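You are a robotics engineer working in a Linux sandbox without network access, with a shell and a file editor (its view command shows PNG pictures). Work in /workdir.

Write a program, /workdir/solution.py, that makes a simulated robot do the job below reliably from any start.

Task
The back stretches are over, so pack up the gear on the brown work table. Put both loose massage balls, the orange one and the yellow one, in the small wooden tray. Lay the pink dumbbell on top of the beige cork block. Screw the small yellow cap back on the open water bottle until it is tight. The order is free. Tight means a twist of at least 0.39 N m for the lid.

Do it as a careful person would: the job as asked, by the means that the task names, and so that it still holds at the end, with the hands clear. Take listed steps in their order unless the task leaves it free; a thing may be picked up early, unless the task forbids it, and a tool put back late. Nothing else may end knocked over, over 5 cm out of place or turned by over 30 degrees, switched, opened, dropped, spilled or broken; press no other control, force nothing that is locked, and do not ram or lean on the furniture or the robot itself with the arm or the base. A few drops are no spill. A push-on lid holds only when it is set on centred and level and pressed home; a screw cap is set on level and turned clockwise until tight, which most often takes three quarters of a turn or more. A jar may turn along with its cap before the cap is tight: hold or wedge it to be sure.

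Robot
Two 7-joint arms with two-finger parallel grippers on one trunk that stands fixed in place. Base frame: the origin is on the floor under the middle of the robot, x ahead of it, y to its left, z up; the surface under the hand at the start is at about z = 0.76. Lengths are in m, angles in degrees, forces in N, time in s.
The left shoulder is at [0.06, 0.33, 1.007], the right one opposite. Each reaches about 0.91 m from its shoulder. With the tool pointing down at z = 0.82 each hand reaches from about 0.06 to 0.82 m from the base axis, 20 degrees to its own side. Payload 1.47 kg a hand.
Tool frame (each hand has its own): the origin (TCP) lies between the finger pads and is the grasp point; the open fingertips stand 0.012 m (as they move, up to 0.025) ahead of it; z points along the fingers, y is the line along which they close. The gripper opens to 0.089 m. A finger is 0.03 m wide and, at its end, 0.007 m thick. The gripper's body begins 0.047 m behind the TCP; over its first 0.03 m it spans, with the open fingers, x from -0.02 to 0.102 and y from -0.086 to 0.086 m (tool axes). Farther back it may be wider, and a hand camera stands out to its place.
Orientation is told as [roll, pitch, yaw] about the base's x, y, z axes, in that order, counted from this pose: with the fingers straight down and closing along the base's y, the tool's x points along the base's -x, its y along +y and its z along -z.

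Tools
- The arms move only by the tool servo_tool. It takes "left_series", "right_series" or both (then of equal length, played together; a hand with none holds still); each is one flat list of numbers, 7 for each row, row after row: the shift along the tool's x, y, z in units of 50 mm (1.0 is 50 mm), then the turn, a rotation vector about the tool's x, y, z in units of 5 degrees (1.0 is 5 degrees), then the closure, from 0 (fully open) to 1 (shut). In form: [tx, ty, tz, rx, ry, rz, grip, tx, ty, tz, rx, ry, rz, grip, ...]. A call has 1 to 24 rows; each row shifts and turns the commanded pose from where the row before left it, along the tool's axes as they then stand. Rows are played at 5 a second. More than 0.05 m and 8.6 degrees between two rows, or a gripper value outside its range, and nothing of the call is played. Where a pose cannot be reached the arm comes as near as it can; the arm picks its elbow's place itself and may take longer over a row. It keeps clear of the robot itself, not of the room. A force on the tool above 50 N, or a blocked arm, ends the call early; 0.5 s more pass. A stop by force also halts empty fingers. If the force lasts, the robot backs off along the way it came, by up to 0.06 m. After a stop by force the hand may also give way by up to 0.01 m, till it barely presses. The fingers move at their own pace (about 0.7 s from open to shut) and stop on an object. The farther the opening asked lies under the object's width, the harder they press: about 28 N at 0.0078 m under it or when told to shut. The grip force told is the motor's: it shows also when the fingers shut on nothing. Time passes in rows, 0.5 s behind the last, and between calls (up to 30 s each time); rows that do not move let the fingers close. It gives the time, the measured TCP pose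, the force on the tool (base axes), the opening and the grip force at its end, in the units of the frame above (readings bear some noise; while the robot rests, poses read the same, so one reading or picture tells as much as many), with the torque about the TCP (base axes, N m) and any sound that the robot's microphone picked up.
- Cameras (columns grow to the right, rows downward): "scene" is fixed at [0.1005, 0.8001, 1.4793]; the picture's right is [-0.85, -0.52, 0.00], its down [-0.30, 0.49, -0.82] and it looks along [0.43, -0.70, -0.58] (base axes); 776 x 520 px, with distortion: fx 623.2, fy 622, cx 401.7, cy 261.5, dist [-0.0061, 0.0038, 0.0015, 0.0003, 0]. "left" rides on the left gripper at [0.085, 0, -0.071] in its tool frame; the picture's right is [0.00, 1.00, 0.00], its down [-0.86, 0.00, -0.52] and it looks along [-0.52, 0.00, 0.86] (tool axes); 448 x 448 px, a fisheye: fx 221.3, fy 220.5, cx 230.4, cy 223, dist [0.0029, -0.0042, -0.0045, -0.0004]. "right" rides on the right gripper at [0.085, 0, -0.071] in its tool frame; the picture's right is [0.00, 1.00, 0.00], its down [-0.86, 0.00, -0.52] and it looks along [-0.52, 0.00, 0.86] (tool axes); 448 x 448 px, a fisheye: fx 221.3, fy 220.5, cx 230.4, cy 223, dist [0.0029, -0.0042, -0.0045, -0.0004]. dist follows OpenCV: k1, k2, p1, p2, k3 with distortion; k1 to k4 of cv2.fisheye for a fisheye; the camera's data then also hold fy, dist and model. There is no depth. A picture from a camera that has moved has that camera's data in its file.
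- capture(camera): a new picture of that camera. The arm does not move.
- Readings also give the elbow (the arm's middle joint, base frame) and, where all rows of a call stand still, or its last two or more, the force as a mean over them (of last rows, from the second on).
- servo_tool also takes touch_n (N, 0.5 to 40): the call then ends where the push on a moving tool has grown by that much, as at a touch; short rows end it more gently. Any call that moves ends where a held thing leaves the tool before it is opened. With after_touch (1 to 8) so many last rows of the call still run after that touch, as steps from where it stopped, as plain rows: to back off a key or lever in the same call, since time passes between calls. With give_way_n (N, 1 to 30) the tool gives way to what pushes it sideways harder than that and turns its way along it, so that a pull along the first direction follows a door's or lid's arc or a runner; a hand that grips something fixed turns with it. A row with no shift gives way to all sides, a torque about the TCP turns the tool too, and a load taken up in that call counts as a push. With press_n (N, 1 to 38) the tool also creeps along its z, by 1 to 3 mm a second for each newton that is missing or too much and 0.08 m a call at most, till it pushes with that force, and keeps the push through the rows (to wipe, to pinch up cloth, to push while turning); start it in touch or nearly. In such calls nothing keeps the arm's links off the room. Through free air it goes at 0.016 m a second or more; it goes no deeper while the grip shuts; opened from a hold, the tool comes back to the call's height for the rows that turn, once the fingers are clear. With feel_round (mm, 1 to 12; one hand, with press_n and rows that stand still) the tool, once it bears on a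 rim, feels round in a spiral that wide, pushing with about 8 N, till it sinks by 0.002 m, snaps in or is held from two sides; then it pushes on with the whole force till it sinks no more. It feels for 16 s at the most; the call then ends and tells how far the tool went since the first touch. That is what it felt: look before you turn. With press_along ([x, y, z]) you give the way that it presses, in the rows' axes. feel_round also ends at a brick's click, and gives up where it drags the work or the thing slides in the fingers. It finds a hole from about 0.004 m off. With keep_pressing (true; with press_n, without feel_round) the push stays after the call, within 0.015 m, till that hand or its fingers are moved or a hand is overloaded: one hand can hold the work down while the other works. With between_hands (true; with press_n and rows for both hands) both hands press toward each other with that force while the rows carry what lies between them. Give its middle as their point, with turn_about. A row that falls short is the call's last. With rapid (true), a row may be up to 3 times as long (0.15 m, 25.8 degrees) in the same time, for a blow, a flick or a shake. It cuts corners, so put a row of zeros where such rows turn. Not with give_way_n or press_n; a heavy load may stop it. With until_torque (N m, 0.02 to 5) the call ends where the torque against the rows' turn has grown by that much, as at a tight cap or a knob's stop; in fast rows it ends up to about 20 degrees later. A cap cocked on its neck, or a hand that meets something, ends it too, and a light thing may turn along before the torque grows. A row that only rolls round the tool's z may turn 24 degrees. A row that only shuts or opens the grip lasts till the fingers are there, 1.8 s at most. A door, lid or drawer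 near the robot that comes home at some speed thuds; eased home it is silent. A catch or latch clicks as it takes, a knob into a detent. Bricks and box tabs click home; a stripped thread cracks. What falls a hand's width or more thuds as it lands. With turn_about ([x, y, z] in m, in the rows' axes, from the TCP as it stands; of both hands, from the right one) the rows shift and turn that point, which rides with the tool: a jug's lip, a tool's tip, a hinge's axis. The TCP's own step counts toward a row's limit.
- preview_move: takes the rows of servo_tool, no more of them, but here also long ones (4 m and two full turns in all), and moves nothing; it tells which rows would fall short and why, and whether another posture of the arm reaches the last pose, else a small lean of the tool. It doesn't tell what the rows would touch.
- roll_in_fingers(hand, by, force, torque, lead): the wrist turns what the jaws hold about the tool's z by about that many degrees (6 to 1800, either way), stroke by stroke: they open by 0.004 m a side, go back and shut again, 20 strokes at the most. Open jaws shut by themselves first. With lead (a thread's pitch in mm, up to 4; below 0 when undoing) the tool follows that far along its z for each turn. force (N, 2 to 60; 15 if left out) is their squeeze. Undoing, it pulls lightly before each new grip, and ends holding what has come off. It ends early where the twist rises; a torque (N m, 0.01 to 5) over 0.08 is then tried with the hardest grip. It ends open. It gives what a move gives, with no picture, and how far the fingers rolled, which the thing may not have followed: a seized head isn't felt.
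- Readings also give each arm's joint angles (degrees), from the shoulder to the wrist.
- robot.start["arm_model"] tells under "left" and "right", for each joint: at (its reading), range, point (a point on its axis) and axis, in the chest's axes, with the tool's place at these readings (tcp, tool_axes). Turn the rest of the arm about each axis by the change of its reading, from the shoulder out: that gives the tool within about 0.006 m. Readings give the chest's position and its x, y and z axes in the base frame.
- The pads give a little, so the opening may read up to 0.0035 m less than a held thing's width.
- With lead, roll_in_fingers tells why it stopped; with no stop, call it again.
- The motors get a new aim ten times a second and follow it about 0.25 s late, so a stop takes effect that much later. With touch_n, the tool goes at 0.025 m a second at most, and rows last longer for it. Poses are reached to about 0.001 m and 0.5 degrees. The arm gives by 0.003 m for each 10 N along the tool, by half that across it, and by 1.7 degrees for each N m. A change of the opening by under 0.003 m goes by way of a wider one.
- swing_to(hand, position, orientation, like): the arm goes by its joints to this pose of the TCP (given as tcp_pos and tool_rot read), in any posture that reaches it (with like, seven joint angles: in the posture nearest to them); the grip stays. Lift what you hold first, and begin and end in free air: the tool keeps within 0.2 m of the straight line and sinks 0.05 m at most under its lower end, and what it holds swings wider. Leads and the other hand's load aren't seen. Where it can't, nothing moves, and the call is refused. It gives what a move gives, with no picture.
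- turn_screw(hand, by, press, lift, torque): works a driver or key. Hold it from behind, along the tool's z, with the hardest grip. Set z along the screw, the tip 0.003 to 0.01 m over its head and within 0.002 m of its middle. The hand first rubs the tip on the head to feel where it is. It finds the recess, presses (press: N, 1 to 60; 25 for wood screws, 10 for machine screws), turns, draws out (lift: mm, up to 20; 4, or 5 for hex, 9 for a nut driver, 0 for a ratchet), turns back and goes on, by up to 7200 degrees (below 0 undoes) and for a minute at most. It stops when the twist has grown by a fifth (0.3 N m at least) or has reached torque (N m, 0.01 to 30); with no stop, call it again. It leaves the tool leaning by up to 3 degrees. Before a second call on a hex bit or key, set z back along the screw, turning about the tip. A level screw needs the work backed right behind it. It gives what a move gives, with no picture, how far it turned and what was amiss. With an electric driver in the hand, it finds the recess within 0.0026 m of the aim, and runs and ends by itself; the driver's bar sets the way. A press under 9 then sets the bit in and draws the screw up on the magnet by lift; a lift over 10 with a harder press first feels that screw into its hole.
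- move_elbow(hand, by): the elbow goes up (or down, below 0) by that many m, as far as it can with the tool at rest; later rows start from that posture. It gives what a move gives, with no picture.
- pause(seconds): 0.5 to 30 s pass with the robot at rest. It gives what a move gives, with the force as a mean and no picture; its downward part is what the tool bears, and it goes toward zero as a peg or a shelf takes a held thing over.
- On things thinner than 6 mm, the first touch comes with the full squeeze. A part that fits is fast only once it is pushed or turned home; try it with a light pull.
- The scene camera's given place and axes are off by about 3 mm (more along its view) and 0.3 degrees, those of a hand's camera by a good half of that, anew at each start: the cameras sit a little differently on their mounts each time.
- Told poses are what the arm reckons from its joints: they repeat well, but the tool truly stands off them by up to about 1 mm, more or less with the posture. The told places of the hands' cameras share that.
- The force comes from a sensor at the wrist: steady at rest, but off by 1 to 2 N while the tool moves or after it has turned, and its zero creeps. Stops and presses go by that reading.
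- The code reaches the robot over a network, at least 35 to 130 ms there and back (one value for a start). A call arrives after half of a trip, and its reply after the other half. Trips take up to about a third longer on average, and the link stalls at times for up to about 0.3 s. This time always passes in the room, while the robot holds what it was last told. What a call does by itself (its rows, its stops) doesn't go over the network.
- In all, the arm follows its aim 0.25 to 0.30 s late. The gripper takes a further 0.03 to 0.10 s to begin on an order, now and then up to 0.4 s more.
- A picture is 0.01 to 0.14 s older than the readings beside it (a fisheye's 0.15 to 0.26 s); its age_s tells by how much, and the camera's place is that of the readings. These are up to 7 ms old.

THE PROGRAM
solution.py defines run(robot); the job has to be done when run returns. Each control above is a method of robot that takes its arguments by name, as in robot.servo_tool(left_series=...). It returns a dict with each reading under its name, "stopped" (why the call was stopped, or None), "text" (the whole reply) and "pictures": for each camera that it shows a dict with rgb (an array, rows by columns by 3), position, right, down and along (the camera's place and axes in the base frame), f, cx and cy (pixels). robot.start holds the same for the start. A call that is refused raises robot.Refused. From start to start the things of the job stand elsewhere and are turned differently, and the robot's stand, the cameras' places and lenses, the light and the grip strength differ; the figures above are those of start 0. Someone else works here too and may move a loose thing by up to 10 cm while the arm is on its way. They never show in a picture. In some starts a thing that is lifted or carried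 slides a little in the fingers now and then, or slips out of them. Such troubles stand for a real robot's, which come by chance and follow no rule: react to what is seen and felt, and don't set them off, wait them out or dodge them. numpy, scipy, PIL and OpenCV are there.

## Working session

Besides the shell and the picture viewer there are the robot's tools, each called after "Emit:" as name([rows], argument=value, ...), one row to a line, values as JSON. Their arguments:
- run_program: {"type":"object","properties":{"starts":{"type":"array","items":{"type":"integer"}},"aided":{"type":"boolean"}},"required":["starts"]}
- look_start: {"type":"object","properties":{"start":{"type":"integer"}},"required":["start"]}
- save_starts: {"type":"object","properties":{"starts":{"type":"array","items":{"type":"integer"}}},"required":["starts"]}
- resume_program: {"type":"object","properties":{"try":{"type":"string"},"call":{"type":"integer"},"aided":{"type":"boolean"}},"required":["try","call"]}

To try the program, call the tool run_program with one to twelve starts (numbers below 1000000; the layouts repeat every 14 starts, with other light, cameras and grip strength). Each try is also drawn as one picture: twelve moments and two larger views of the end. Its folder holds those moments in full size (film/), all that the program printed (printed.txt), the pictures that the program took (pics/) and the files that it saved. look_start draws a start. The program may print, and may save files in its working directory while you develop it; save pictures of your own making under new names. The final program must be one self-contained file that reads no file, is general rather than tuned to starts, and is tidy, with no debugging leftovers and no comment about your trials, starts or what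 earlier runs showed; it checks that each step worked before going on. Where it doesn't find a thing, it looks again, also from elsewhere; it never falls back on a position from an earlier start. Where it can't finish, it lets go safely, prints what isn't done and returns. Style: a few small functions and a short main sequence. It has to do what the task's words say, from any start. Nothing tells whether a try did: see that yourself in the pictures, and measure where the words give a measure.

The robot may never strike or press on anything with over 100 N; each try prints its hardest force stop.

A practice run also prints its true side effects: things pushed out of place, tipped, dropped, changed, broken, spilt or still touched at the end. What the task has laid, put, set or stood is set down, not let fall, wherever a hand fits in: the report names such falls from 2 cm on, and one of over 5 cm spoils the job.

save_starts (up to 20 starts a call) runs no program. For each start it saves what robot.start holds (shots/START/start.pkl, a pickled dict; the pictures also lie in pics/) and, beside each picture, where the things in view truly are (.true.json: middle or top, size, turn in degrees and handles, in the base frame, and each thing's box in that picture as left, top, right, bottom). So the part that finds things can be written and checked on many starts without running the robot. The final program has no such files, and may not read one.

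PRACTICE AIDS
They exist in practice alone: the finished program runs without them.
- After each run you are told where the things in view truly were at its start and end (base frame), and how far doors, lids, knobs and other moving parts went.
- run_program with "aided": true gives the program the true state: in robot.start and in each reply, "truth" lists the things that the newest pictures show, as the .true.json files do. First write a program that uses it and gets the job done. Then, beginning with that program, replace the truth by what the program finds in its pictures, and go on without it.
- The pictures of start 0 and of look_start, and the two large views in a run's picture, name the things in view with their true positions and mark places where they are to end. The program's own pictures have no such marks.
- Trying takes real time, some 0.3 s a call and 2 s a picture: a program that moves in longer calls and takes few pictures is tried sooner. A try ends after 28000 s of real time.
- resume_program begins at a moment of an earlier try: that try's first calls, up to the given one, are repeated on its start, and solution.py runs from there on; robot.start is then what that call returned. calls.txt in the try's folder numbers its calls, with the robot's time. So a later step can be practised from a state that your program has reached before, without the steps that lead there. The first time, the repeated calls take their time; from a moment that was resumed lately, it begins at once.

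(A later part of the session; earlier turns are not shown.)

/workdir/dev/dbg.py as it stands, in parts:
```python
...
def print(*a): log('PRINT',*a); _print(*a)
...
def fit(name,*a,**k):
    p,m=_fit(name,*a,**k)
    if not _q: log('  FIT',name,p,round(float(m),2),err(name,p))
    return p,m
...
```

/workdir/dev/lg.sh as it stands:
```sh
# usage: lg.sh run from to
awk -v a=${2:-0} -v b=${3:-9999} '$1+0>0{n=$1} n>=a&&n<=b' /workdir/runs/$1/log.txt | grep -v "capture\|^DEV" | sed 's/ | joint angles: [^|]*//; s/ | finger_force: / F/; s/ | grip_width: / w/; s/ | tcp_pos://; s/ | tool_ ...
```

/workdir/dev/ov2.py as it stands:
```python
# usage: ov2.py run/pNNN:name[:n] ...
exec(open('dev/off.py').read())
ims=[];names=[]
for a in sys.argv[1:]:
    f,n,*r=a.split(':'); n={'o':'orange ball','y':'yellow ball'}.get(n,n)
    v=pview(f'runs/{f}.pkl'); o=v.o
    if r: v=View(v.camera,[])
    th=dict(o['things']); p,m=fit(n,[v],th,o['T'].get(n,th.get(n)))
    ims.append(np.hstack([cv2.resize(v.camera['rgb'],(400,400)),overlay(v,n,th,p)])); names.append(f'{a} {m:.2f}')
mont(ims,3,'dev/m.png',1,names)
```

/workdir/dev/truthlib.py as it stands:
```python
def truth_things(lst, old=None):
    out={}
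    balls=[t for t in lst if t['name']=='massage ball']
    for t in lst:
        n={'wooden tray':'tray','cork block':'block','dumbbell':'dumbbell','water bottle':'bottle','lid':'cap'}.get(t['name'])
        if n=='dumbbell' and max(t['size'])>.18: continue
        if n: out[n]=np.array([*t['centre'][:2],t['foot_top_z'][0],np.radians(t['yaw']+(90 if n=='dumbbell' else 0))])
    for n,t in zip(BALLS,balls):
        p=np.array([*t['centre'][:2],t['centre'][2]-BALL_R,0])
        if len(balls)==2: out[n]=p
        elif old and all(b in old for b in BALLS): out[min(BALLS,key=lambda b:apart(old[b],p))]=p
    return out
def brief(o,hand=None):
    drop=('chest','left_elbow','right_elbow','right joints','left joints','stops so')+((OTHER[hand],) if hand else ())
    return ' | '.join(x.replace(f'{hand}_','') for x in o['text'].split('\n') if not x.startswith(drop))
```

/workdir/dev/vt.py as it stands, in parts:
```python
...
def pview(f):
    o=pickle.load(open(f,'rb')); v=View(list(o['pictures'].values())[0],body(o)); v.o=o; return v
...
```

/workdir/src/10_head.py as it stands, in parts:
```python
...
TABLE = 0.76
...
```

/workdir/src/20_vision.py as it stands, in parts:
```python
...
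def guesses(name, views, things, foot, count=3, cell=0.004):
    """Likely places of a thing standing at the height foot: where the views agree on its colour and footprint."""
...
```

Emit:
run_program(starts=[24,14,25,27,16,23,15,17,18,19,20,21], aided=true)

```text
start 24: the program ran to its end; ended at 209 s after 130 calls; force stops 0; side effects: none; picture: runs/022_start24/film.png
truly, at the start (base frame, m): massage ball middle [0.443, -0.231, 0.791], turned 159.0 degrees; wooden tray middle [0.629, -0.044, 0.774], turned -99.0 degrees; massage ball middle [0.835, -0.288, 0.791], turned 42.0 degrees; dumbbell middle [0.788, 0.261, 0.785], turned -103.0 degrees; cork block middle [0.456, 0.152, 0.798], turned -12.0 degrees; water bottle middle [0.637, -0.253, 0.866], turned 89.0 degrees; timer dial middle [0.453, -0.428, 0.843], turned to 0.0 degrees (shut 0.0, open 240.0); timer start button middle [0.383, -0.428, 0.83], slid to -0.0 (shut 0.0, open 0.002); hold timer middle [0.42, -0.43, 0.795], turned 180.0 degrees; lid middle [0.52, -0.22, 0.766], turned -90.0 degrees
truly, at the end (base frame, m): massage ball middle [0.633, -0.007, 0.797], turned -179.0 degrees; wooden tray middle [0.628, -0.044, 0.774], turned -99.0 degrees; massage ball middle [0.622, -0.078, 0.797], turned 78.0 degrees; dumbbell middle [0.453, 0.151, 0.861], turned -102.0 degrees; cork block middle [0.456, 0.152, 0.798], turned -12.0 degrees; water bottle middle [0.638, -0.253, 0.866], turned 89.0 degrees; timer dial middle [0.453, -0.428, 0.843], turned to 0.0 degrees (shut 0.0, open 240.0); lid middle [0.638, -0.253, 0.97], turned -44.0 degrees; timer start button middle [0.383, -0.428, 0.83], slid to -0.0 (shut 0.0, open 0.002); hold timer middle [0.42, -0.43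, 0.795], turned 180.0 degrees; massager power button middle [0.48, -0.58, 0.821], slid to -0.0 (shut 0.0, open 0.002); right massage head middle [0.413, -0.625, 0.832], turned to 0.0 degrees (shut 0.0, open 360.0); left massage head middle [0.541, -0.625, 0.832], turned to -0.0 degrees (shut 0.0, open 360.0); back massager middle [0.48, -0.62, 0.79], turned 180.0 degrees
truly, parts that move: timer dial turns from 0 (shut) to 240 (open) degrees: 0 at the start, 0 to 0 on the way, 0 at the end; timer start button slides from 0 (shut) to 2 (open) mm: -0 at the start, -0 to -0 on the way, -0 at the end; massager power button slides from 0 (shut) to 2 (open) mm: -0 at the start, -0 to -0 on the way, -0 at the end; right massage head turns from 0 (shut) to 360 (open) degrees: 0 at the start, 0 to 0 on the way, 0 at the end; left massage head turns from 0 (shut) to 360 (open) degrees: -0 at the start, -0 to -0 on the way, -0 at the end
The gear is packed up.

start 14: the program ran to its end; ended at 246 s after 142 calls; force stops 0; side effects: none; picture: runs/022_start14/film.png
truly, at the start (base frame, m): massage ball middle [0.437, 0.127, 0.791], turned 27.0 degrees; wooden tray middle [0.89, -0.028, 0.774], turned -89.0 degrees; massage ball middle [0.869, -0.224, 0.791], turned 93.0 degrees; dumbbell middle [0.701, 0.261, 0.785], turned 45.0 degrees; cork block middle [0.508, 0.328, 0.798], turned 95.0 degrees; water bottle middle [0.55, 0.086, 0.866], turned -107.0 degrees; lid middle [0.52, -0.17, 0.766], turned -90.0 degrees; timer dial middle [0.453, -0.378, 0.843], turned to 0.0 degrees (shut 0.0, open 240.0); timer start button middle [0.383, -0.378, 0.83], slid to -0.0 (shut 0.0, open 0.002)
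truly, at the end (base frame, m): massage ball middle [0.857, 0.014, 0.797], turned -28.0 degrees; wooden tray middle [0.862, -0.028, 0.774], turned -90.0 degrees; massage ball middle [0.864, -0.072, 0.797], turned 118.0 degrees; dumbbell middle [0.508, 0.331, 0.861], turned 5.0 degrees; cork block middle [0.508, 0.328, 0.798], turned 95.0 degrees; water bottle middle [0.55, 0.086, 0.866], turned -107.0 degrees; timer dial middle [0.453, -0.378, 0.843], turned to 0.0 degrees (shut 0.0, open 240.0); timer start button middle [0.383, -0.378, 0.83], slid to -0.0 (shut 0.0, open 0.002); hold timer middle [0.42, -0.38, 0.795], turned 180.0 degrees; massager power button middle [0.48, -0.53, 0.821], slid to -0.0 (shut 0.0, open 0.002); right massage head middle [0.413, -0.575, 0.832], turned to 0.0 degrees (shut 0.0, open 360.0); lid middle [0.55, 0.086, 0.97], turned -63.0 degrees; left massage head middle [0.541, -0.575, 0.832], turned to -0.0 degrees (shut 0.0, open 360.0); back massager middle [0.48, -0.57, 0.79], turned 180.0 degrees
truly, parts that move: timer dial turns from 0 (shut) to 240 (open) degrees: 0 at the start, 0 to 0 on the way, 0 at the end; timer start button slides from 0 (shut) to 2 (open) mm: -0 at the start, -0 to -0 on the way, -0 at the end; massager power button slides from 0 (shut) to 2 (open) mm: -0 at the start, -0 to -0 on the way, -0 at the end; left massage head turns from 0 (shut) to 360 (open) degrees: -0 at the start, -0 to -0 on the way, -0 at the end; right massage head turns from 0 (shut) to 360 (open) degrees: 0 at the start, 0 to 0 on the way, 0 at the end
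The gear is packed up.

start 25: the program ran to its end; ended at 346 s after 199 calls; force stops 0; side effects: none; picture: runs/022_start25/film.png
truly, at the start (base frame, m): massage ball middle [0.517, -0.077, 0.791], turned -166.0 degrees; wooden tray middle [0.898, -0.049, 0.774], turned 161.0 degrees; massage ball middle [0.495, -0.291, 0.791], turned -96.0 degrees; dumbbell middle [0.684, -0.073, 0.785], turned -127.0 degrees; cork block middle [0.523, 0.098, 0.798], turned 169.0 degrees; water bottle middle [0.591, -0.341, 0.866], turned 46.0 degrees; timer dial middle [0.453, -0.428, 0.843], turned to 0.0 degrees (shut 0.0, open 240.0); timer start button middle [0.383, -0.428, 0.83], slid to -0.0 (shut 0.0, open 0.002); hold timer middle [0.42, -0.43, 0.795], turned 180.0 degrees; lid middle [0.52, -0.22, 0.766], turned -90.0 degrees; massager power button middle [0.48, -0.58, 0.821], slid to -0.0 (shut 0.0, open 0.002)
truly, at the end (base frame, m): massage ball middle [0.88, -0.056, 0.797], turned 131.0 degrees; wooden tray middle [0.859, -0.046, 0.774], turned 164.0 degrees; massage ball middle [0.817, -0.034, 0.797], turned 155.0 degrees; dumbbell middle [0.52, 0.093, 0.861], turned -102.0 degrees; cork block middle [0.523, 0.098, 0.798], turned 169.0 degrees; water bottle middle [0.588, -0.342, 0.866], turned 51.0 degrees; lid middle [0.588, -0.342, 0.97], turned 87.0 degrees; timer dial middle [0.453, -0.428, 0.843], turned to 0.0 degrees (shut 0.0, open 240.0); timer start button middle [0.383, -0.428, 0.83], slid to -0.0 (shut 0.0, open 0.002); hold timer middle [0.42, -0.43, 0.795], turned 180.0 degrees; massager power button middle [0.48, -0.58, 0.821], slid to -0.0 (shut 0.0, open 0.002); right massage head middle [0.413,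 -0.625, 0.832], turned to 0.0 degrees (shut 0.0, open 360.0); left massage head middle [0.541, -0.625, 0.832], turned to -0.0 degrees (shut 0.0, open 360.0); back massager middle [0.48, -0.62, 0.79], turned 180.0 degrees
truly, parts that move: timer dial turns from 0 (shut) to 240 (open) degrees: 0 at the start, 0 to 0 on the way, 0 at the end; timer start button slides from 0 (shut) to 2 (open) mm: -0 at the start, -0 to -0 on the way, -0 at the end; massager power button slides from 0 (shut) to 2 (open) mm: -0 at the start, -0 to -0 on the way, -0 at the end; right massage head turns from 0 (shut) to 360 (open) degrees: 0 at the start, 0 to 0 on the way, 0 at the end; left massage head turns from 0 (shut) to 360 (open) degrees: -0 at the start, -0 to -0 on the way, -0 at the end
Looking again, since the yellow ball does not come to rest where it should.
Looking again, since the yellow ball does not come to rest where it should.
Looking again, since the yellow ball does not come to rest where it should.
The gear is packed up.

start 27: the program ran to its end; ended at 218 s after 130 calls; force stops 0; side effects: none; picture: runs/022_start27/film.png
truly, at the start (base frame, m): massage ball middle [0.426, 0.014, 0.791], turned 122.0 degrees; wooden tray middle [0.686, -0.184, 0.774], turned -111.0 degrees; massage ball middle [0.792, -0.332, 0.791], turned 89.0 degrees; dumbbell middle [0.754, 0.236, 0.785], turned 159.0 degrees; cork block middle [0.504, 0.325, 0.798], turned -103.0 degrees; water bottle middle [0.483, -0.21, 0.866], turned -108.0 degrees; timer start button middle [0.433, -0.378, 0.83], slid to -0.0 (shut 0.0, open 0.002); timer dial middle [0.503, -0.378, 0.843], turned to 0.0 degrees (shut 0.0, open 240.0)
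truly, at the end (base frame, m): massage ball middle [0.703, -0.147, 0.797], turned 101.0 degrees; wooden tray middle [0.686, -0.184, 0.774], turned -111.0 degrees; massage ball middle [0.673, -0.214, 0.797], turned 143.0 degrees; dumbbell middle [0.503, 0.324, 0.861], turned 168.0 degrees; cork block middle [0.504, 0.325, 0.798], turned -103.0 degrees; water bottle middle [0.482, -0.211, 0.866], turned -108.0 degrees; lid middle [0.482, -0.211, 0.97], turned 69.0 degrees; timer dial middle [0.503, -0.378, 0.843], turned to 0.0 degrees (shut 0.0, open 240.0); timer start button middle [0.433, -0.378, 0.83], slid to -0.0 (shut 0.0, open 0.002); hold timer middle [0.47, -0.38, 0.795], turned 180.0 degrees; right massage head middle [0.463, -0.575, 0.832], turned to 0.0 degrees (shut 0.0, open 360.0); massager power button middle [0.53, -0.53, 0.821], slid to -0.0 (shut 0.0, open 0.002); left massage head middle [0.591, -0.575, 0.832], turned to -0.0 degrees (shut 0.0, open 360.0); back massager middle [0.53, -0.57, 0.79], turned 180.0 degrees
truly, parts that move: timer start button slides from 0 (shut) to 2 (open) mm: -0 at the start, -0 to -0 on the way, -0 at the end; timer dial turns from 0 (shut) to 240 (open) degrees: 0 at the start, 0 to 0 on the way, 0 at the end; right massage head turns from 0 (shut) to 360 (open) degrees: 0 at the start, 0 to 0 on the way, 0 at the end; massager power button slides from 0 (shut) to 2 (open) mm: -0 at the start, -0 to -0 on the way, -0 at the end; left massage head turns from 0 (shut) to 360 (open) degrees: -0 at the start, -0 to -0 on the way, -0 at the end
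The gear is packed up.

start 16: the program ran to its end; ended at 223 s after 127 calls; force stops 0; side effects: none; picture: runs/022_start16/film.png
truly, at the start (base frame, m): massage ball middle [0.734, -0.075, 0.791], turned 113.0 degrees; wooden tray middle [0.833, -0.282, 0.774], turned 174.0 degrees; massage ball middle [0.526, -0.08, 0.791], turned 120.0 degrees; dumbbell middle [0.516, 0.056, 0.785], turned -109.0 degrees; cork block middle [0.62, 0.259, 0.798], turned -29.0 degrees; water bottle middle [0.401, -0.115, 0.866], turned 91.0 degrees; timer start button middle [0.383, -0.428, 0.83], slid to -0.0 (shut 0.0, open 0.002); timer dial middle [0.453, -0.428, 0.843], turned to 0.0 degrees (shut 0.0, open 240.0); lid middle [0.52, -0.22, 0.766], turned -90.0 degrees; hold timer middle [0.42, -0.43, 0.795], turned 180.0 degrees
truly, at the end (base frame, m): massage ball middle [0.869, -0.291, 0.797], turned 121.0 degrees; wooden tray middle [0.831, -0.287, 0.774], turned 173.0 degrees; massage ball middle [0.799, -0.282, 0.797], turned 99.0 degrees; dumbbell middle [0.617, 0.257, 0.861], turned -120.0 degrees; cork block middle [0.62, 0.259, 0.798], turned -29.0 degrees; water bottle middle [0.401, -0.114, 0.866], turned 83.0 degrees; timer dial middle [0.453, -0.428, 0.843], turned to 0.0 degrees (shut 0.0, open 240.0); timer start button middle [0.383, -0.428, 0.83], slid to -0.0 (shut 0.0, open 0.002); lid middle [0.401, -0.114, 0.97], turned -98.0 degrees; hold timer middle [0.42, -0.43, 0.795], turned 180.0 degrees; massager power button middle [0.48, -0.58, 0.821], slid to -0.0 (shut 0.0, open 0.002); right massage head middle [0.413, -0.625, 0.832], turned to 0.0 degrees (shut 0.0, open 360.0); left massage head middle [0.541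, -0.625, 0.832], turned to -0.0 degrees (shut 0.0, open 360.0); back massager middle [0.48, -0.62, 0.79], turned 180.0 degrees
truly, parts that move: timer start button slides from 0 (shut) to 2 (open) mm: -0 at the start, -0 to -0 on the way, -0 at the end; timer dial turns from 0 (shut) to 240 (open) degrees: 0 at the start, 0 to 0 on the way, 0 at the end; massager power button slides from 0 (shut) to 2 (open) mm: -0 at the start, -0 to -0 on the way, -0 at the end; right massage head turns from 0 (shut) to 360 (open) degrees: 0 at the start, 0 to 0 on the way, 0 at the end; left massage head turns from 0 (shut) to 360 (open) degrees: -0 at the start, -0 to -0 on the way, -0 at the end
The gear is packed up.

start 23: the program ran to its end; ended at 221 s after 126 calls; force stops 0; side effects: none; picture: runs/022_start23/film.png
truly, at the start (base frame, m): massage ball middle [0.438, 0.016, 0.791], turned 27.0 degrees; wooden tray middle [0.853, -0.168, 0.774], turned 164.0 degrees; massage ball middle [0.695, -0.024, 0.791], turned -105.0 degrees; dumbbell middle [0.616, 0.121, 0.785], turned -15.0 degrees; cork block middle [0.394, 0.304, 0.798], turned 96.0 degrees; water bottle middle [0.451, -0.16, 0.866], turned 99.0 degrees; timer dial middle [0.453, -0.378, 0.843], turned to 0.0 degrees (shut 0.0, open 240.0); timer start button middle [0.383, -0.378, 0.83], slid to -0.0 (shut 0.0, open 0.002)
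truly, at the end (base frame, m): massage ball middle [0.888, -0.177, 0.797], turned -19.0 degrees; wooden tray middle [0.853, -0.169, 0.774], turned 164.0 degrees; massage ball middle [0.824, -0.161, 0.797], turned -150.0 degrees; dumbbell middle [0.392, 0.306, 0.861], turned 6.0 degrees; cork block middle [0.394, 0.304, 0.798], turned 96.0 degrees; water bottle middle [0.452, -0.16, 0.866], turned 100.0 degrees; lid middle [0.452, -0.16, 0.97], turned -73.0 degrees; timer dial middle [0.453, -0.378, 0.843], turned to 0.0 degrees (shut 0.0, open 240.0); timer start button middle [0.383, -0.378, 0.83], slid to -0.0 (shut 0.0, open 0.002); hold timer middle [0.42, -0.38, 0.795], turned 180.0 degrees; massager power button middle [0.48, -0.53, 0.821], slid to -0.0 (shut 0.0, open 0.002); right massage head middle [0.413, -0.575, 0.832], turned to 0.0 degrees (shut 0.0, open 360.0); left massage head middle [0.541, -0.575, 0.832], turned to -0.0 degrees (shut 0.0, open 360.0); back massager middle [0.48, -0.57, 0.79], turned 180.0 degrees
truly, parts that move: timer dial turns from 0 (shut) to 240 (open) degrees: 0 at the start, 0 to 0 on the way, 0 at the end; timer start button slides from 0 (shut) to 2 (open) mm: -0 at the start, -0 to -0 on the way, -0 at the end; massager power button slides from 0 (shut) to 2 (open) mm: -0 at the start, -0 to -0 on the way, -0 at the end; right massage head turns from 0 (shut) to 360 (open) degrees: 0 at the start, 0 to 0 on the way, 0 at the end; left massage head turns from 0 (shut) to 360 (open) degrees: -0 at the start, -0 to -0 on the way, -0 at the end
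The gear is packed up.

start 15: the program ran to its end; ended at 212 s after 127 calls; force stops 0; side effects: none; picture: runs/022_start15/film.png
truly, at the start (base frame, m): massage ball middle [0.543, -0.137, 0.791], turned 10.0 degrees; wooden tray middle [0.822, -0.168, 0.774], turned -60.0 degrees; massage ball middle [0.444, -0.289, 0.791], turned 7.0 degrees; dumbbell middle [0.806, 0.277, 0.785], turned -94.0 degrees; cork block middle [0.51, 0.219, 0.798], turned -45.0 degrees; water bottle middle [0.406, -0.105, 0.866], turned 35.0 degrees
truly, at the end (base frame, m): massage ball middle [0.842, -0.202, 0.797], turned 41.0 degrees; wooden tray middle [0.825, -0.173, 0.774], turned -60.0 degrees; massage ball middle [0.812, -0.135, 0.797], turned -53.0 degrees; dumbbell middle [0.51, 0.221, 0.861], turned -134.0 degrees; cork block middle [0.51, 0.219, 0.798], turned -45.0 degrees; water bottle middle [0.405, -0.105, 0.866], turned 33.0 degrees; timer dial middle [0.453, -0.478, 0.843], turned to 0.0 degrees (shut 0.0, open 240.0); timer start button middle [0.383, -0.478, 0.83], slid to -0.0 (shut 0.0, open 0.002); lid middle [0.405, -0.105, 0.97], turned 88.0 degrees; hold timer middle [0.42, -0.48, 0.795], turned 180.0 degrees; massager power button middle [0.48, -0.63, 0.821], slid to -0.0 (shut 0.0, open 0.002); right massage head middle [0.413, -0.675, 0.832], turned to 0.0 degrees (shut 0.0, open 360.0); left massage head middle [0.541, -0.675, 0.832], turned to -0.0 degrees (shut 0.0, open 360.0)
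truly, parts that move: timer dial turns from 0 (shut) to 240 (open) degrees: 0 at the start, 0 to 0 on the way, 0 at the end; timer start button slides from 0 (shut) to 2 (open) mm: -0 at the start, -0 to -0 on the way, -0 at the end; massager power button slides from 0 (shut) to 2 (open) mm: -0 at the start, -0 to -0 on the way, -0 at the end; right massage head turns from 0 (shut) to 360 (open) degrees: 0 at the start, 0 to 0 on the way, 0 at the end; left massage head turns from 0 (shut) to 360 (open) degrees: -0 at the start, -0 to -0 on the way, -0 at the end
The gear is packed up.

start 17: the program ran to its end; ended at 445 s after 291 calls; force stops 0; side effects: none; picture: runs/022_start17/film.png
truly, at the start (base frame, m): massage ball middle [0.405, -0.167, 0.791], turned -176.0 degrees; wooden tray middle [0.774, -0.109, 0.774], turned -137.0 degrees; massage ball middle [0.655, -0.373, 0.791], turned 29.0 degrees; dumbbell middle [0.832, 0.232, 0.785], turned -135.0 degrees; cork block middle [0.418, 0.217, 0.798], turned 88.0 degrees; water bottle middle [0.601, 0.072, 0.866], turned -97.0 degrees; timer start button middle [0.383, -0.428, 0.83], slid to -0.0 (shut 0.0, open 0.002); timer dial middle [0.453, -0.428, 0.843], turned to 0.0 degrees (shut 0.0, open 240.0)
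truly, at the end (base frame, m): massage ball middle [0.804, -0.083, 0.797], turned 135.0 degrees; wooden tray middle [0.776, -0.108, 0.774], turned -137.0 degrees; massage ball middle [0.655, -0.373, 0.791], turned 29.0 degrees; dumbbell middle [0.417, 0.214, 0.861], turned -2.0 degrees; cork block middle [0.418, 0.217, 0.798], turned 88.0 degrees; water bottle middle [0.601, 0.073, 0.866], turned -97.0 degrees; timer dial middle [0.453, -0.428, 0.843], turned to 0.0 degrees (shut 0.0, open 240.0); timer start button middle [0.383, -0.428, 0.83], slid to -0.0 (shut 0.0, open 0.002); hold timer middle [0.42, -0.43, 0.795], turned 180.0 degrees; massager power button middle [0.48, -0.58, 0.821], slid to -0.0 (shut 0.0, open 0.002); right massage head middle [0.413, -0.625, 0.832], turned to 0.0 degrees (shut 0.0, open 360.0); left massage head middle [0.541, -0.625, 0.832], turned to -0.0 degrees (shut 0.0, open 360.0); lid middle [0.601, 0.073, 0.97], turned -61.0 degrees; back massager middle [0.48, -0.62, 0.79], turned 180.0 degrees
truly, parts that move: timer start button slides from 0 (shut) to 2 (open) mm: -0 at the start, -0 to -0 on the way, -0 at the end; timer dial turns from 0 (shut) to 240 (open) degrees: 0 at the start, 0 to 0 on the way, 0 at the end; massager power button slides from 0 (shut) to 2 (open) mm: -0 at the start, -0 to -0 on the way, -0 at the end; right massage head turns from 0 (shut) to 360 (open) degrees: 0 at the start, 0 to 0 on the way, 0 at the end; left massage head turns from 0 (shut) to 360 (open) degrees: -0 at the start, -0 to -0 on the way, -0 at the end
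Looking again, since the yellow ball is not where it was.
Looking again, since the yellow ball is not where it was.
Looking again, since the yellow ball is not where it was.
Looking again, since the yellow ball is not where it was.
Looking again, since the yellow ball is not where it was.
Looking again, since the yellow ball is not where it was.
Looking again, since the yellow ball is not where it was.
Looking again, since the yellow ball is not where it was.
Not done: yellow ball.

start 18: the program ran to its end; ended at 263 s after 165 calls; force stops 0; side effects: none; picture: runs/022_start18/film.png
truly, at the start (base frame, m): massage ball middle [0.622, 0.002, 0.791], turned -136.0 degrees; wooden tray middle [0.818, -0.148, 0.774], turned -158.0 degrees; massage ball middle [0.764, -0.329, 0.791], turned 136.0 degrees; dumbbell middle [0.704, 0.256, 0.785], turned -3.0 degrees; cork block middle [0.454, 0.239, 0.798], turned 38.0 degrees; water bottle middle [0.378, 0.02, 0.866], turned -143.0 degrees; lid middle [0.52, -0.22, 0.766], turned -90.0 degrees; timer start button middle [0.383, -0.428, 0.83], slid to -0.0 (shut 0.0, open 0.002); timer dial middle [0.453, -0.428, 0.843], turned to 0.0 degrees (shut 0.0, open 240.0); hold timer middle [0.42, -0.43, 0.795], turned 180.0 degrees
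truly, at the end (base frame, m): massage ball middle [0.85, -0.126, 0.797], turned 53.0 degrees; wooden tray middle [0.812, -0.143, 0.774], turned -156.0 degrees; massage ball middle [0.784, -0.153, 0.797], turned 145.0 degrees; dumbbell middle [0.454, 0.24, 0.861], turned -52.0 degrees; cork block middle [0.454, 0.239, 0.798], turned 38.0 degrees; water bottle middle [0.378, 0.02, 0.866], turned -143.0 degrees; timer dial middle [0.453, -0.428, 0.843], turned to 0.0 degrees (shut 0.0, open 240.0); timer start button middle [0.383, -0.428, 0.83], slid to -0.0 (shut 0.0, open 0.002); hold timer middle [0.42, -0.43, 0.795], turned 180.0 degrees; massager power button middle [0.48, -0.58, 0.821], slid to -0.0 (shut 0.0, open 0.002); right massage head middle [0.413, -0.625, 0.832], turned to 0.0 degrees (shut 0.0, open 360.0); left massage head middle [0.541, -0.625, 0.832], turned to -0.0 degrees (shut 0.0, open 360.0); lid middle [0.378, 0.02, 0.97], turned -12.0 degrees; back massager middle [0.48, -0.62, 0.79], turned 180.0 degrees
truly, parts that move: timer start button slides from 0 (shut) to 2 (open) mm: -0 at the start, -0 to -0 on the way, -0 at the end; timer dial turns from 0 (shut) to 240 (open) degrees: 0 at the start, 0 to 0 on the way, 0 at the end; massager power button slides from 0 (shut) to 2 (open) mm: -0 at the start, -0 to -0 on the way, -0 at the end; right massage head turns from 0 (shut) to 360 (open) degrees: 0 at the start, 0 to 0 on the way, 0 at the end; left massage head turns from 0 (shut) to 360 (open) degrees: -0 at the start, -0 to -0 on the way, -0 at the end
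Looking again, since the orange ball is not where it was.
The gear is packed up.

start 19: the program ran to its end; ended at 212 s after 126 calls; force stops 0; side effects: none; picture: runs/022_start19/film.png
truly, at the start (base frame, m): massage ball middle [0.488, 0.158, 0.791], turned 62.0 degrees; wooden tray middle [0.824, -0.152, 0.774], turned -77.0 degrees; massage ball middle [0.629, -0.074, 0.791], turned -1.0 degrees; dumbbell middle [0.684, 0.179, 0.785], turned -68.0 degrees; cork block middle [0.564, 0.388, 0.798], turned -39.0 degrees; water bottle middle [0.416, 0.026, 0.866], turned 170.0 degrees
truly, at the end (base frame, m): massage ball middle [0.836, -0.19, 0.797], turned 64.0 degrees; wooden tray middle [0.826, -0.157, 0.774], turned -77.0 degrees; massage ball middle [0.826, -0.122, 0.797], turned 73.0 degrees; dumbbell middle [0.564, 0.391, 0.861], turned -130.0 degrees; cork block middle [0.564, 0.388, 0.798], turned -39.0 degrees; water bottle middle [0.416, 0.026, 0.866], turned 170.0 degrees; timer dial middle [0.453, -0.378, 0.843], turned to 0.0 degrees (shut 0.0, open 240.0); timer start button middle [0.383, -0.378, 0.83], slid to -0.0 (shut 0.0, open 0.002); hold timer middle [0.42, -0.38, 0.795], turned 180.0 degrees; massager power button middle [0.48, -0.53, 0.821], slid to -0.0 (shut 0.0, open 0.002); right massage head middle [0.413, -0.575, 0.832], turned to 0.0 degrees (shut 0.0, open 360.0); left massage head middle [0.541, -0.575, 0.832], turned to -0.0 degrees (shut 0.0, open 360.0); back massager middle [0.48, -0.57, 0.79], turned 180.0 degrees; lid middle [0.416, 0.026, 0.97], turned 69.0 degrees
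truly, parts that move: timer dial turns from 0 (shut) to 240 (open) degrees: 0 at the start, 0 to 0 on the way, 0 at the end; timer start button slides from 0 (shut) to 2 (open) mm: -0 at the start, -0 to -0 on the way, -0 at the end; massager power button slides from 0 (shut) to 2 (open) mm: -0 at the start, -0 to -0 on the way, -0 at the end; right massage head turns from 0 (shut) to 360 (open) degrees: 0 at the start, 0 to 0 on the way, 0 at the end; left massage head turns from 0 (shut) to 360 (open) degrees: -0 at the start, -0 to -0 on the way, -0 at the end
The gear is packed up.

start 20: the program ran to its end; ended at 260 s after 157 calls; force stops 0; side effects: none; picture: runs/022_start20/film.png
truly, at the start (base frame, m): massage ball middle [0.502, 0.071, 0.791], turned -177.0 degrees; wooden tray middle [0.687, -0.01, 0.774], turned 163.0 degrees; massage ball middle [0.558, -0.421, 0.791], turned 87.0 degrees; dumbbell middle [0.825, 0.325, 0.785], turned 54.0 degrees; cork block middle [0.489, 0.306, 0.798], turned 128.0 degrees; water bottle middle [0.405, -0.258, 0.866], turned 161.0 degrees
truly, at the end (base frame, m): massage ball middle [0.724, -0.018, 0.797], turned -179.0 degrees; wooden tray middle [0.688, -0.01, 0.774], turned 163.0 degrees; massage ball middle [0.653, 0.001, 0.797], turned 116.0 degrees; dumbbell middle [0.485, 0.307, 0.861], turned 38.0 degrees; cork block middle [0.489, 0.306, 0.798], turned 128.0 degrees; water bottle middle [0.405, -0.258, 0.866], turned 165.0 degrees; lid middle [0.405, -0.258, 0.97], turned 83.0 degrees; timer dial middle [0.453, -0.428, 0.843], turned to 0.0 degrees (shut 0.0, open 240.0); timer start button middle [0.383, -0.428, 0.83], slid to -0.0 (shut 0.0, open 0.002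); hold timer middle [0.42, -0.43, 0.795], turned 180.0 degrees; massager power button middle [0.48, -0.58, 0.821], slid to -0.0 (shut 0.0, open 0.002); right massage head middle [0.413, -0.625, 0.832], turned to 0.0 degrees (shut 0.0, open 360.0); left massage head middle [0.541, -0.625, 0.832], turned to -0.0 degrees (shut 0.0, open 360.0); back massager middle [0.48, -0.62, 0.79], turned 180.0 degrees
truly, parts that move: timer dial turns from 0 (shut) to 240 (open) degrees: 0 at the start, 0 to 0 on the way, 0 at the end; timer start button slides from 0 (shut) to 2 (open) mm: -0 at the start, -0 to -0 on the way, -0 at the end; massager power button slides from 0 (shut) to 2 (open) mm: -0 at the start, -0 to -0 on the way, -0 at the end; right massage head turns from 0 (shut) to 360 (open) degrees: 0 at the start, 0 to 0 on the way, 0 at the end; left massage head turns from 0 (shut) to 360 (open) degrees: -0 at the start, -0 to -0 on the way, -0 at the end
Looking again, since the left hand did not arrive: stopped in row 7 (left hand): the held thing left the tool; the commanded pose is now the measured one.
The gear is packed up.

start 21: the program ran to its end; ended at 226 s after 128 calls; force stops 0; side effects: none; picture: runs/022_start21/film.png
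truly, at the start (base frame, m): massage ball middle [0.43, -0.176, 0.791], turned -65.0 degrees; wooden tray middle [0.735, -0.047, 0.774], turned -21.0 degrees; massage ball middle [0.787, -0.374, 0.791], turned 27.0 degrees; dumbbell middle [0.688, 0.244, 0.785], turned 24.0 degrees; cork block middle [0.461, 0.294, 0.798], turned 130.0 degrees; water bottle middle [0.533, 0.078, 0.866], turned -174.0 degrees; timer start button middle [0.383, -0.428, 0.83], slid to -0.0 (shut 0.0, open 0.002); timer dial middle [0.453, -0.428, 0.843], turned to 0.0 degrees (shut 0.0, open 240.0); lid middle [0.52, -0.22, 0.766], turned -90.0 degrees
truly, at the end (base frame, m): massage ball middle [0.77, -0.06, 0.797], turned -69.0 degrees; wooden tray middle [0.735, -0.049, 0.774], turned -21.0 degrees; massage ball middle [0.705, -0.035, 0.797], turned 21.0 degrees; dumbbell middle [0.462, 0.295, 0.861], turned 40.0 degrees; cork block middle [0.461, 0.294, 0.798], turned 130.0 degrees; water bottle middle [0.533, 0.078, 0.866], turned -174.0 degrees; timer dial middle [0.453, -0.428, 0.843], turned to 0.0 degrees (shut 0.0, open 240.0); timer start button middle [0.383, -0.428, 0.83], slid to -0.0 (shut 0.0, open 0.002); hold timer middle [0.42, -0.43, 0.795], turned 180.0 degrees; massager power button middle [0.48, -0.58, 0.821], slid to -0.0 (shut 0.0, open 0.002); lid middle [0.533, 0.078, 0.97], turned -58.0 degrees; right massage head middle [0.413, -0.625, 0.832], turned to 0.0 degrees (shut 0.0, open 360.0); left massage head middle [0.541, -0.625, 0.832], turned to -0.0 degrees (shut 0.0, open 360.0); back massager middle [0.48, -0.62, 0.79], turned 180.0 degrees
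truly, parts that move: timer start button slides from 0 (shut) to 2 (open) mm: -0 at the start, -0 to -0 on the way, -0 at the end; timer dial turns from 0 (shut) to 240 (open) degrees: 0 at the start, 0 to 0 on the way, 0 at the end; massager power button slides from 0 (shut) to 2 (open) mm: -0 at the start, -0 to -0 on the way, -0 at the end; right massage head turns from 0 (shut) to 360 (open) degrees: 0 at the start, 0 to 0 on the way, 0 at the end; left massage head turns from 0 (shut) to 360 (open) degrees: -0 at the start, -0 to -0 on the way, -0 at the end
The gear is packed up.
```

```bash
cd /workdir; grep -h "^DEV" runs/022_*/log.txt | sort -k2 -n -r | head -4; for s in 17 18; do grep -m1 -B4 "PRINT" runs/022_start$s/log.txt | grep -v "^DEV" | cut -c1-120; done; grep -m1 "FIND yellow" runs/022_start17/log.txt; sh dev/lg.sh 022_start20 | grep -B4 -A1 "PRINT.*left the" | cut -c1-160;  sh dev/lg.sh 022_start25 | grep -B5 "PRINT.*rest" | sed "s/ t \[[^]]*\]//" | cut -c1-150 | head -7; sh dev/lg.sh 022_start25 | grep "FI[TND]* orange" | cut -c1-100 | head -8
```

```text
DEV 18.9 [ 12.   2.   0. 100. -12.  39.  19.]
DEV 18.1 [ 12.   2.   0. 100. -12.  39.  19.]
DEV 17.9 [ 12.   2.   0. 100. -12.  39.  19.]
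DEV 16.3 [ 12.   2.   0. 100. -12.  39.  19.]
36 swing_to right {} 0 time: 56.6 | tcp_pos: [0.6562, -0.3894, 0.8668] | tool_rot: [0.1, 0.1, -179.8] | ft_force: [0.5, 
38 capture right
  FIT yellow ball [ 0.6558 -0.3721  0.76    0.    ] 0.86 err [0.8 0.9 0.5] 0.0
PRINT Looking again, since the yellow ball is not where it was.
30 servo_tool right {} 2 time: 48.3 | tcp_pos: [0.8546, -0.132, 0.8023] | tool_rot: [0.1, 30.1, -157.1] | ft_force: [-0.
31 servo_tool right {} 4 time: 49.7 | tcp_pos: [0.8383, -0.1397, 0.8712] | tool_rot: [0.1, 30.1, -157.1] | ft_force: [0.
33 capture right
  FIT orange ball [ 0.8261 -0.1403  0.766  -0.123 ] 0.43 err [21.1 10.7  0.5] -0.0
PRINT Looking again, since the orange ball is not where it was.
  FIND yellow ball [ 0.6565 -0.3894  0.76    0.    ] 0.81 err [  1.5 -16.4   0.5] 0.0
 FIT dumbbell [0.8304 0.323 0.76 2.5124] 0.84 err [ 5.4 -2. 0. ] -0.0
102 sv left {'touch_n': 4} 2 @181.1 [0.829,0.3248,0.7912] [0.1,23.9,143.8] f [0.3,0.3,-0.2] t [-0.06,0.04,-0.02] w0.0549 F0.1
103 sv left 2 @182.5 [0.8282,0.3235,0.7911] [0.3,23.9,143.8] f [-1.7,-0.9,0.3] t [-0.17,0.0,-0.1] w0.0288 F27.6
104 sv left 15 @184.7 [0.7741,0.3342,0.8711] [-0.3,24.4,140.9] f [0.7,0.5,0.7] t [-0.02,0.07,-0.03] w0.0 F19.3| row 7 (left hand): the held thing left the tool
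PRINT Looking again,since the left hand did not arrive: row 7 (left hand): the held thing left the tool
106 sv left 2 @187.7 [0.7737,0.3327,0.8694] [-0.1,24.3,140.9] f [-0.1,0.3,-0.2] t [-0.04,0.0,-0.01] w0.0081 F0.1
59 sv right 1 @106.3 [0.7425,-0.0109,0.8705] [-20.6,28.8,135.7] f [-0.7,-0.1,-2.4] w0.0629 F27.9
 FIT tray [ 0.8662 -0.0357 0.76 2.7992] 0.75 err [-0.8 3.3 0. ] 0.4
62 sv right 3 @109.7 [0.8249,-0.0219,0.8713] [-20.5,28.5,135.4] f [-0.6,-0.2,-2.3] w0.0629 F28.4
63 sv right {'touch_n': 4} 3 @113.4 [0.8253,-0.0209,0.8014] [-20.5,28.4,135.0] f [-0.9,-0.4,-0.3] w0.0629 F28.0
64 sv right 3 @114.7 [0.826,-0.0225,0.8688] [-20.3,28.4,135.4] f [0.0,-0.1,-1.7] w0.0629 F27.6
PRINT Looking again,since the yellow ball does not come to rest where it should.
--
 FIND orange ball [ 0.5179 -0.0769 0.76 0. ] 0.82 err [0.9 0.1 0.5] 0.0
 FIT orange ball [ 0.5141 -0.0772 0.76 0. ] 0.9 err [-2.9 -0.2 0.5] 0.0
 FIT orange ball [ 0.5133 -0.0764 0.76 0. ] 0.88 err [-3.7 0.6 0.5] 0.0
 FIT orange ball [ 0.885 -0.048 0.766 -1.1289] 0.84 err [-2. 3. 0.5] -0.0
 FIND orange ball [ 0.8857 -0.0493 0.766 -1.1289] 1.38 err [-1.3 2.7 0.5] -0.0
 FIND orange ball [ 0.8848 -0.0501 0.766 -1.1289] 1.4 err [-1.2 2.9 0.5] -0.0
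 FIND orange ball [ 0.8838 -0.0517 0.766 -1.1289] 1.4 err [-1.2 2.3 0.5] -0.0
 FIND orange ball [ 0.881 -0.0535 0.766 -1.1289] 1.4 err [1. 2.5 0.5] -0.0
```

```bash
cd /workdir && cat > dev/t.py <<'E'
exec(open('dev/off.py').read())
np.set_printoptions(suppress=True,precision=4,linewidth=200)
vs=[pview(f'runs/022_start17/p{n:03d}.pkl') for n in (3,6,9,12,14)]; n='yellow ball'
for g in guesses(n,vs,{},TABLE): p,m=fit(n,vs,{},g); print(g,p,m,fit(n,vs,{},p))
for v in vs: print(fit(n,[v],{},np.array([.655,-.373,.76,0])))
E
timeout 100 python3 dev/t.py; python3 dev/ov2.py 022_start17/p003:y 022_start17/p006:y 022_start17/p009:y 022_start17/p012:y 022_start17/p014:y 022_start18/p033:o
```

```text
[ 0.656 -0.368  0.76   0.   ] [ 0.6557 -0.3702  0.76    0.    ] 0.78033686 (array([ 0.6557, -0.37  ,  0.76  ,  0.    ]), np.float32(0.78040504))
[ 0.52  -0.204  0.76   0.   ] [ 0.5187 -0.2107  0.76    0.    ] 0.27802908 (array([ 0.518 , -0.2122,  0.76  ,  0.    ]), np.float32(0.27751207))
[ 0.66  -0.428  0.76   0.   ] [ 0.6565 -0.3892  0.76    0.    ] 0.8120309 (array([ 0.6559, -0.3713,  0.76  ,  0.    ]), np.float32(0.79378074))
(array([ 0.6548, -0.3721,  0.76  ,  0.    ]), np.float32(0.78225))
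(array([ 0.6541, -0.3702,  0.76  ,  0.    ]), np.float32(0.7564478))
(array([ 0.6565, -0.3691,  0.76  ,  0.    ]), np.float32(0.7417891))
(array([ 0.6552, -0.37  ,  0.76  ,  0.    ]), np.float32(0.72965413))
(array([ 0.6723, -0.4002,  0.76  ,  0.    ]), np.float32(0.7861444))Traceback (most recent call last):
  File "/workdir/dev/ov2.py", line 9, in <module>
    ims.append(np.hstack([cv2.resize(v.camera['rgb'],(400,400)),overlay(v,n,th,p)])); names.append(f'{a} {m:.2f}')
                                                                ~~~~~~~^^^^^^^^^^
  File "<string>", line 27, in overlay
ValueError: too many values to unpack (expected 3)
```

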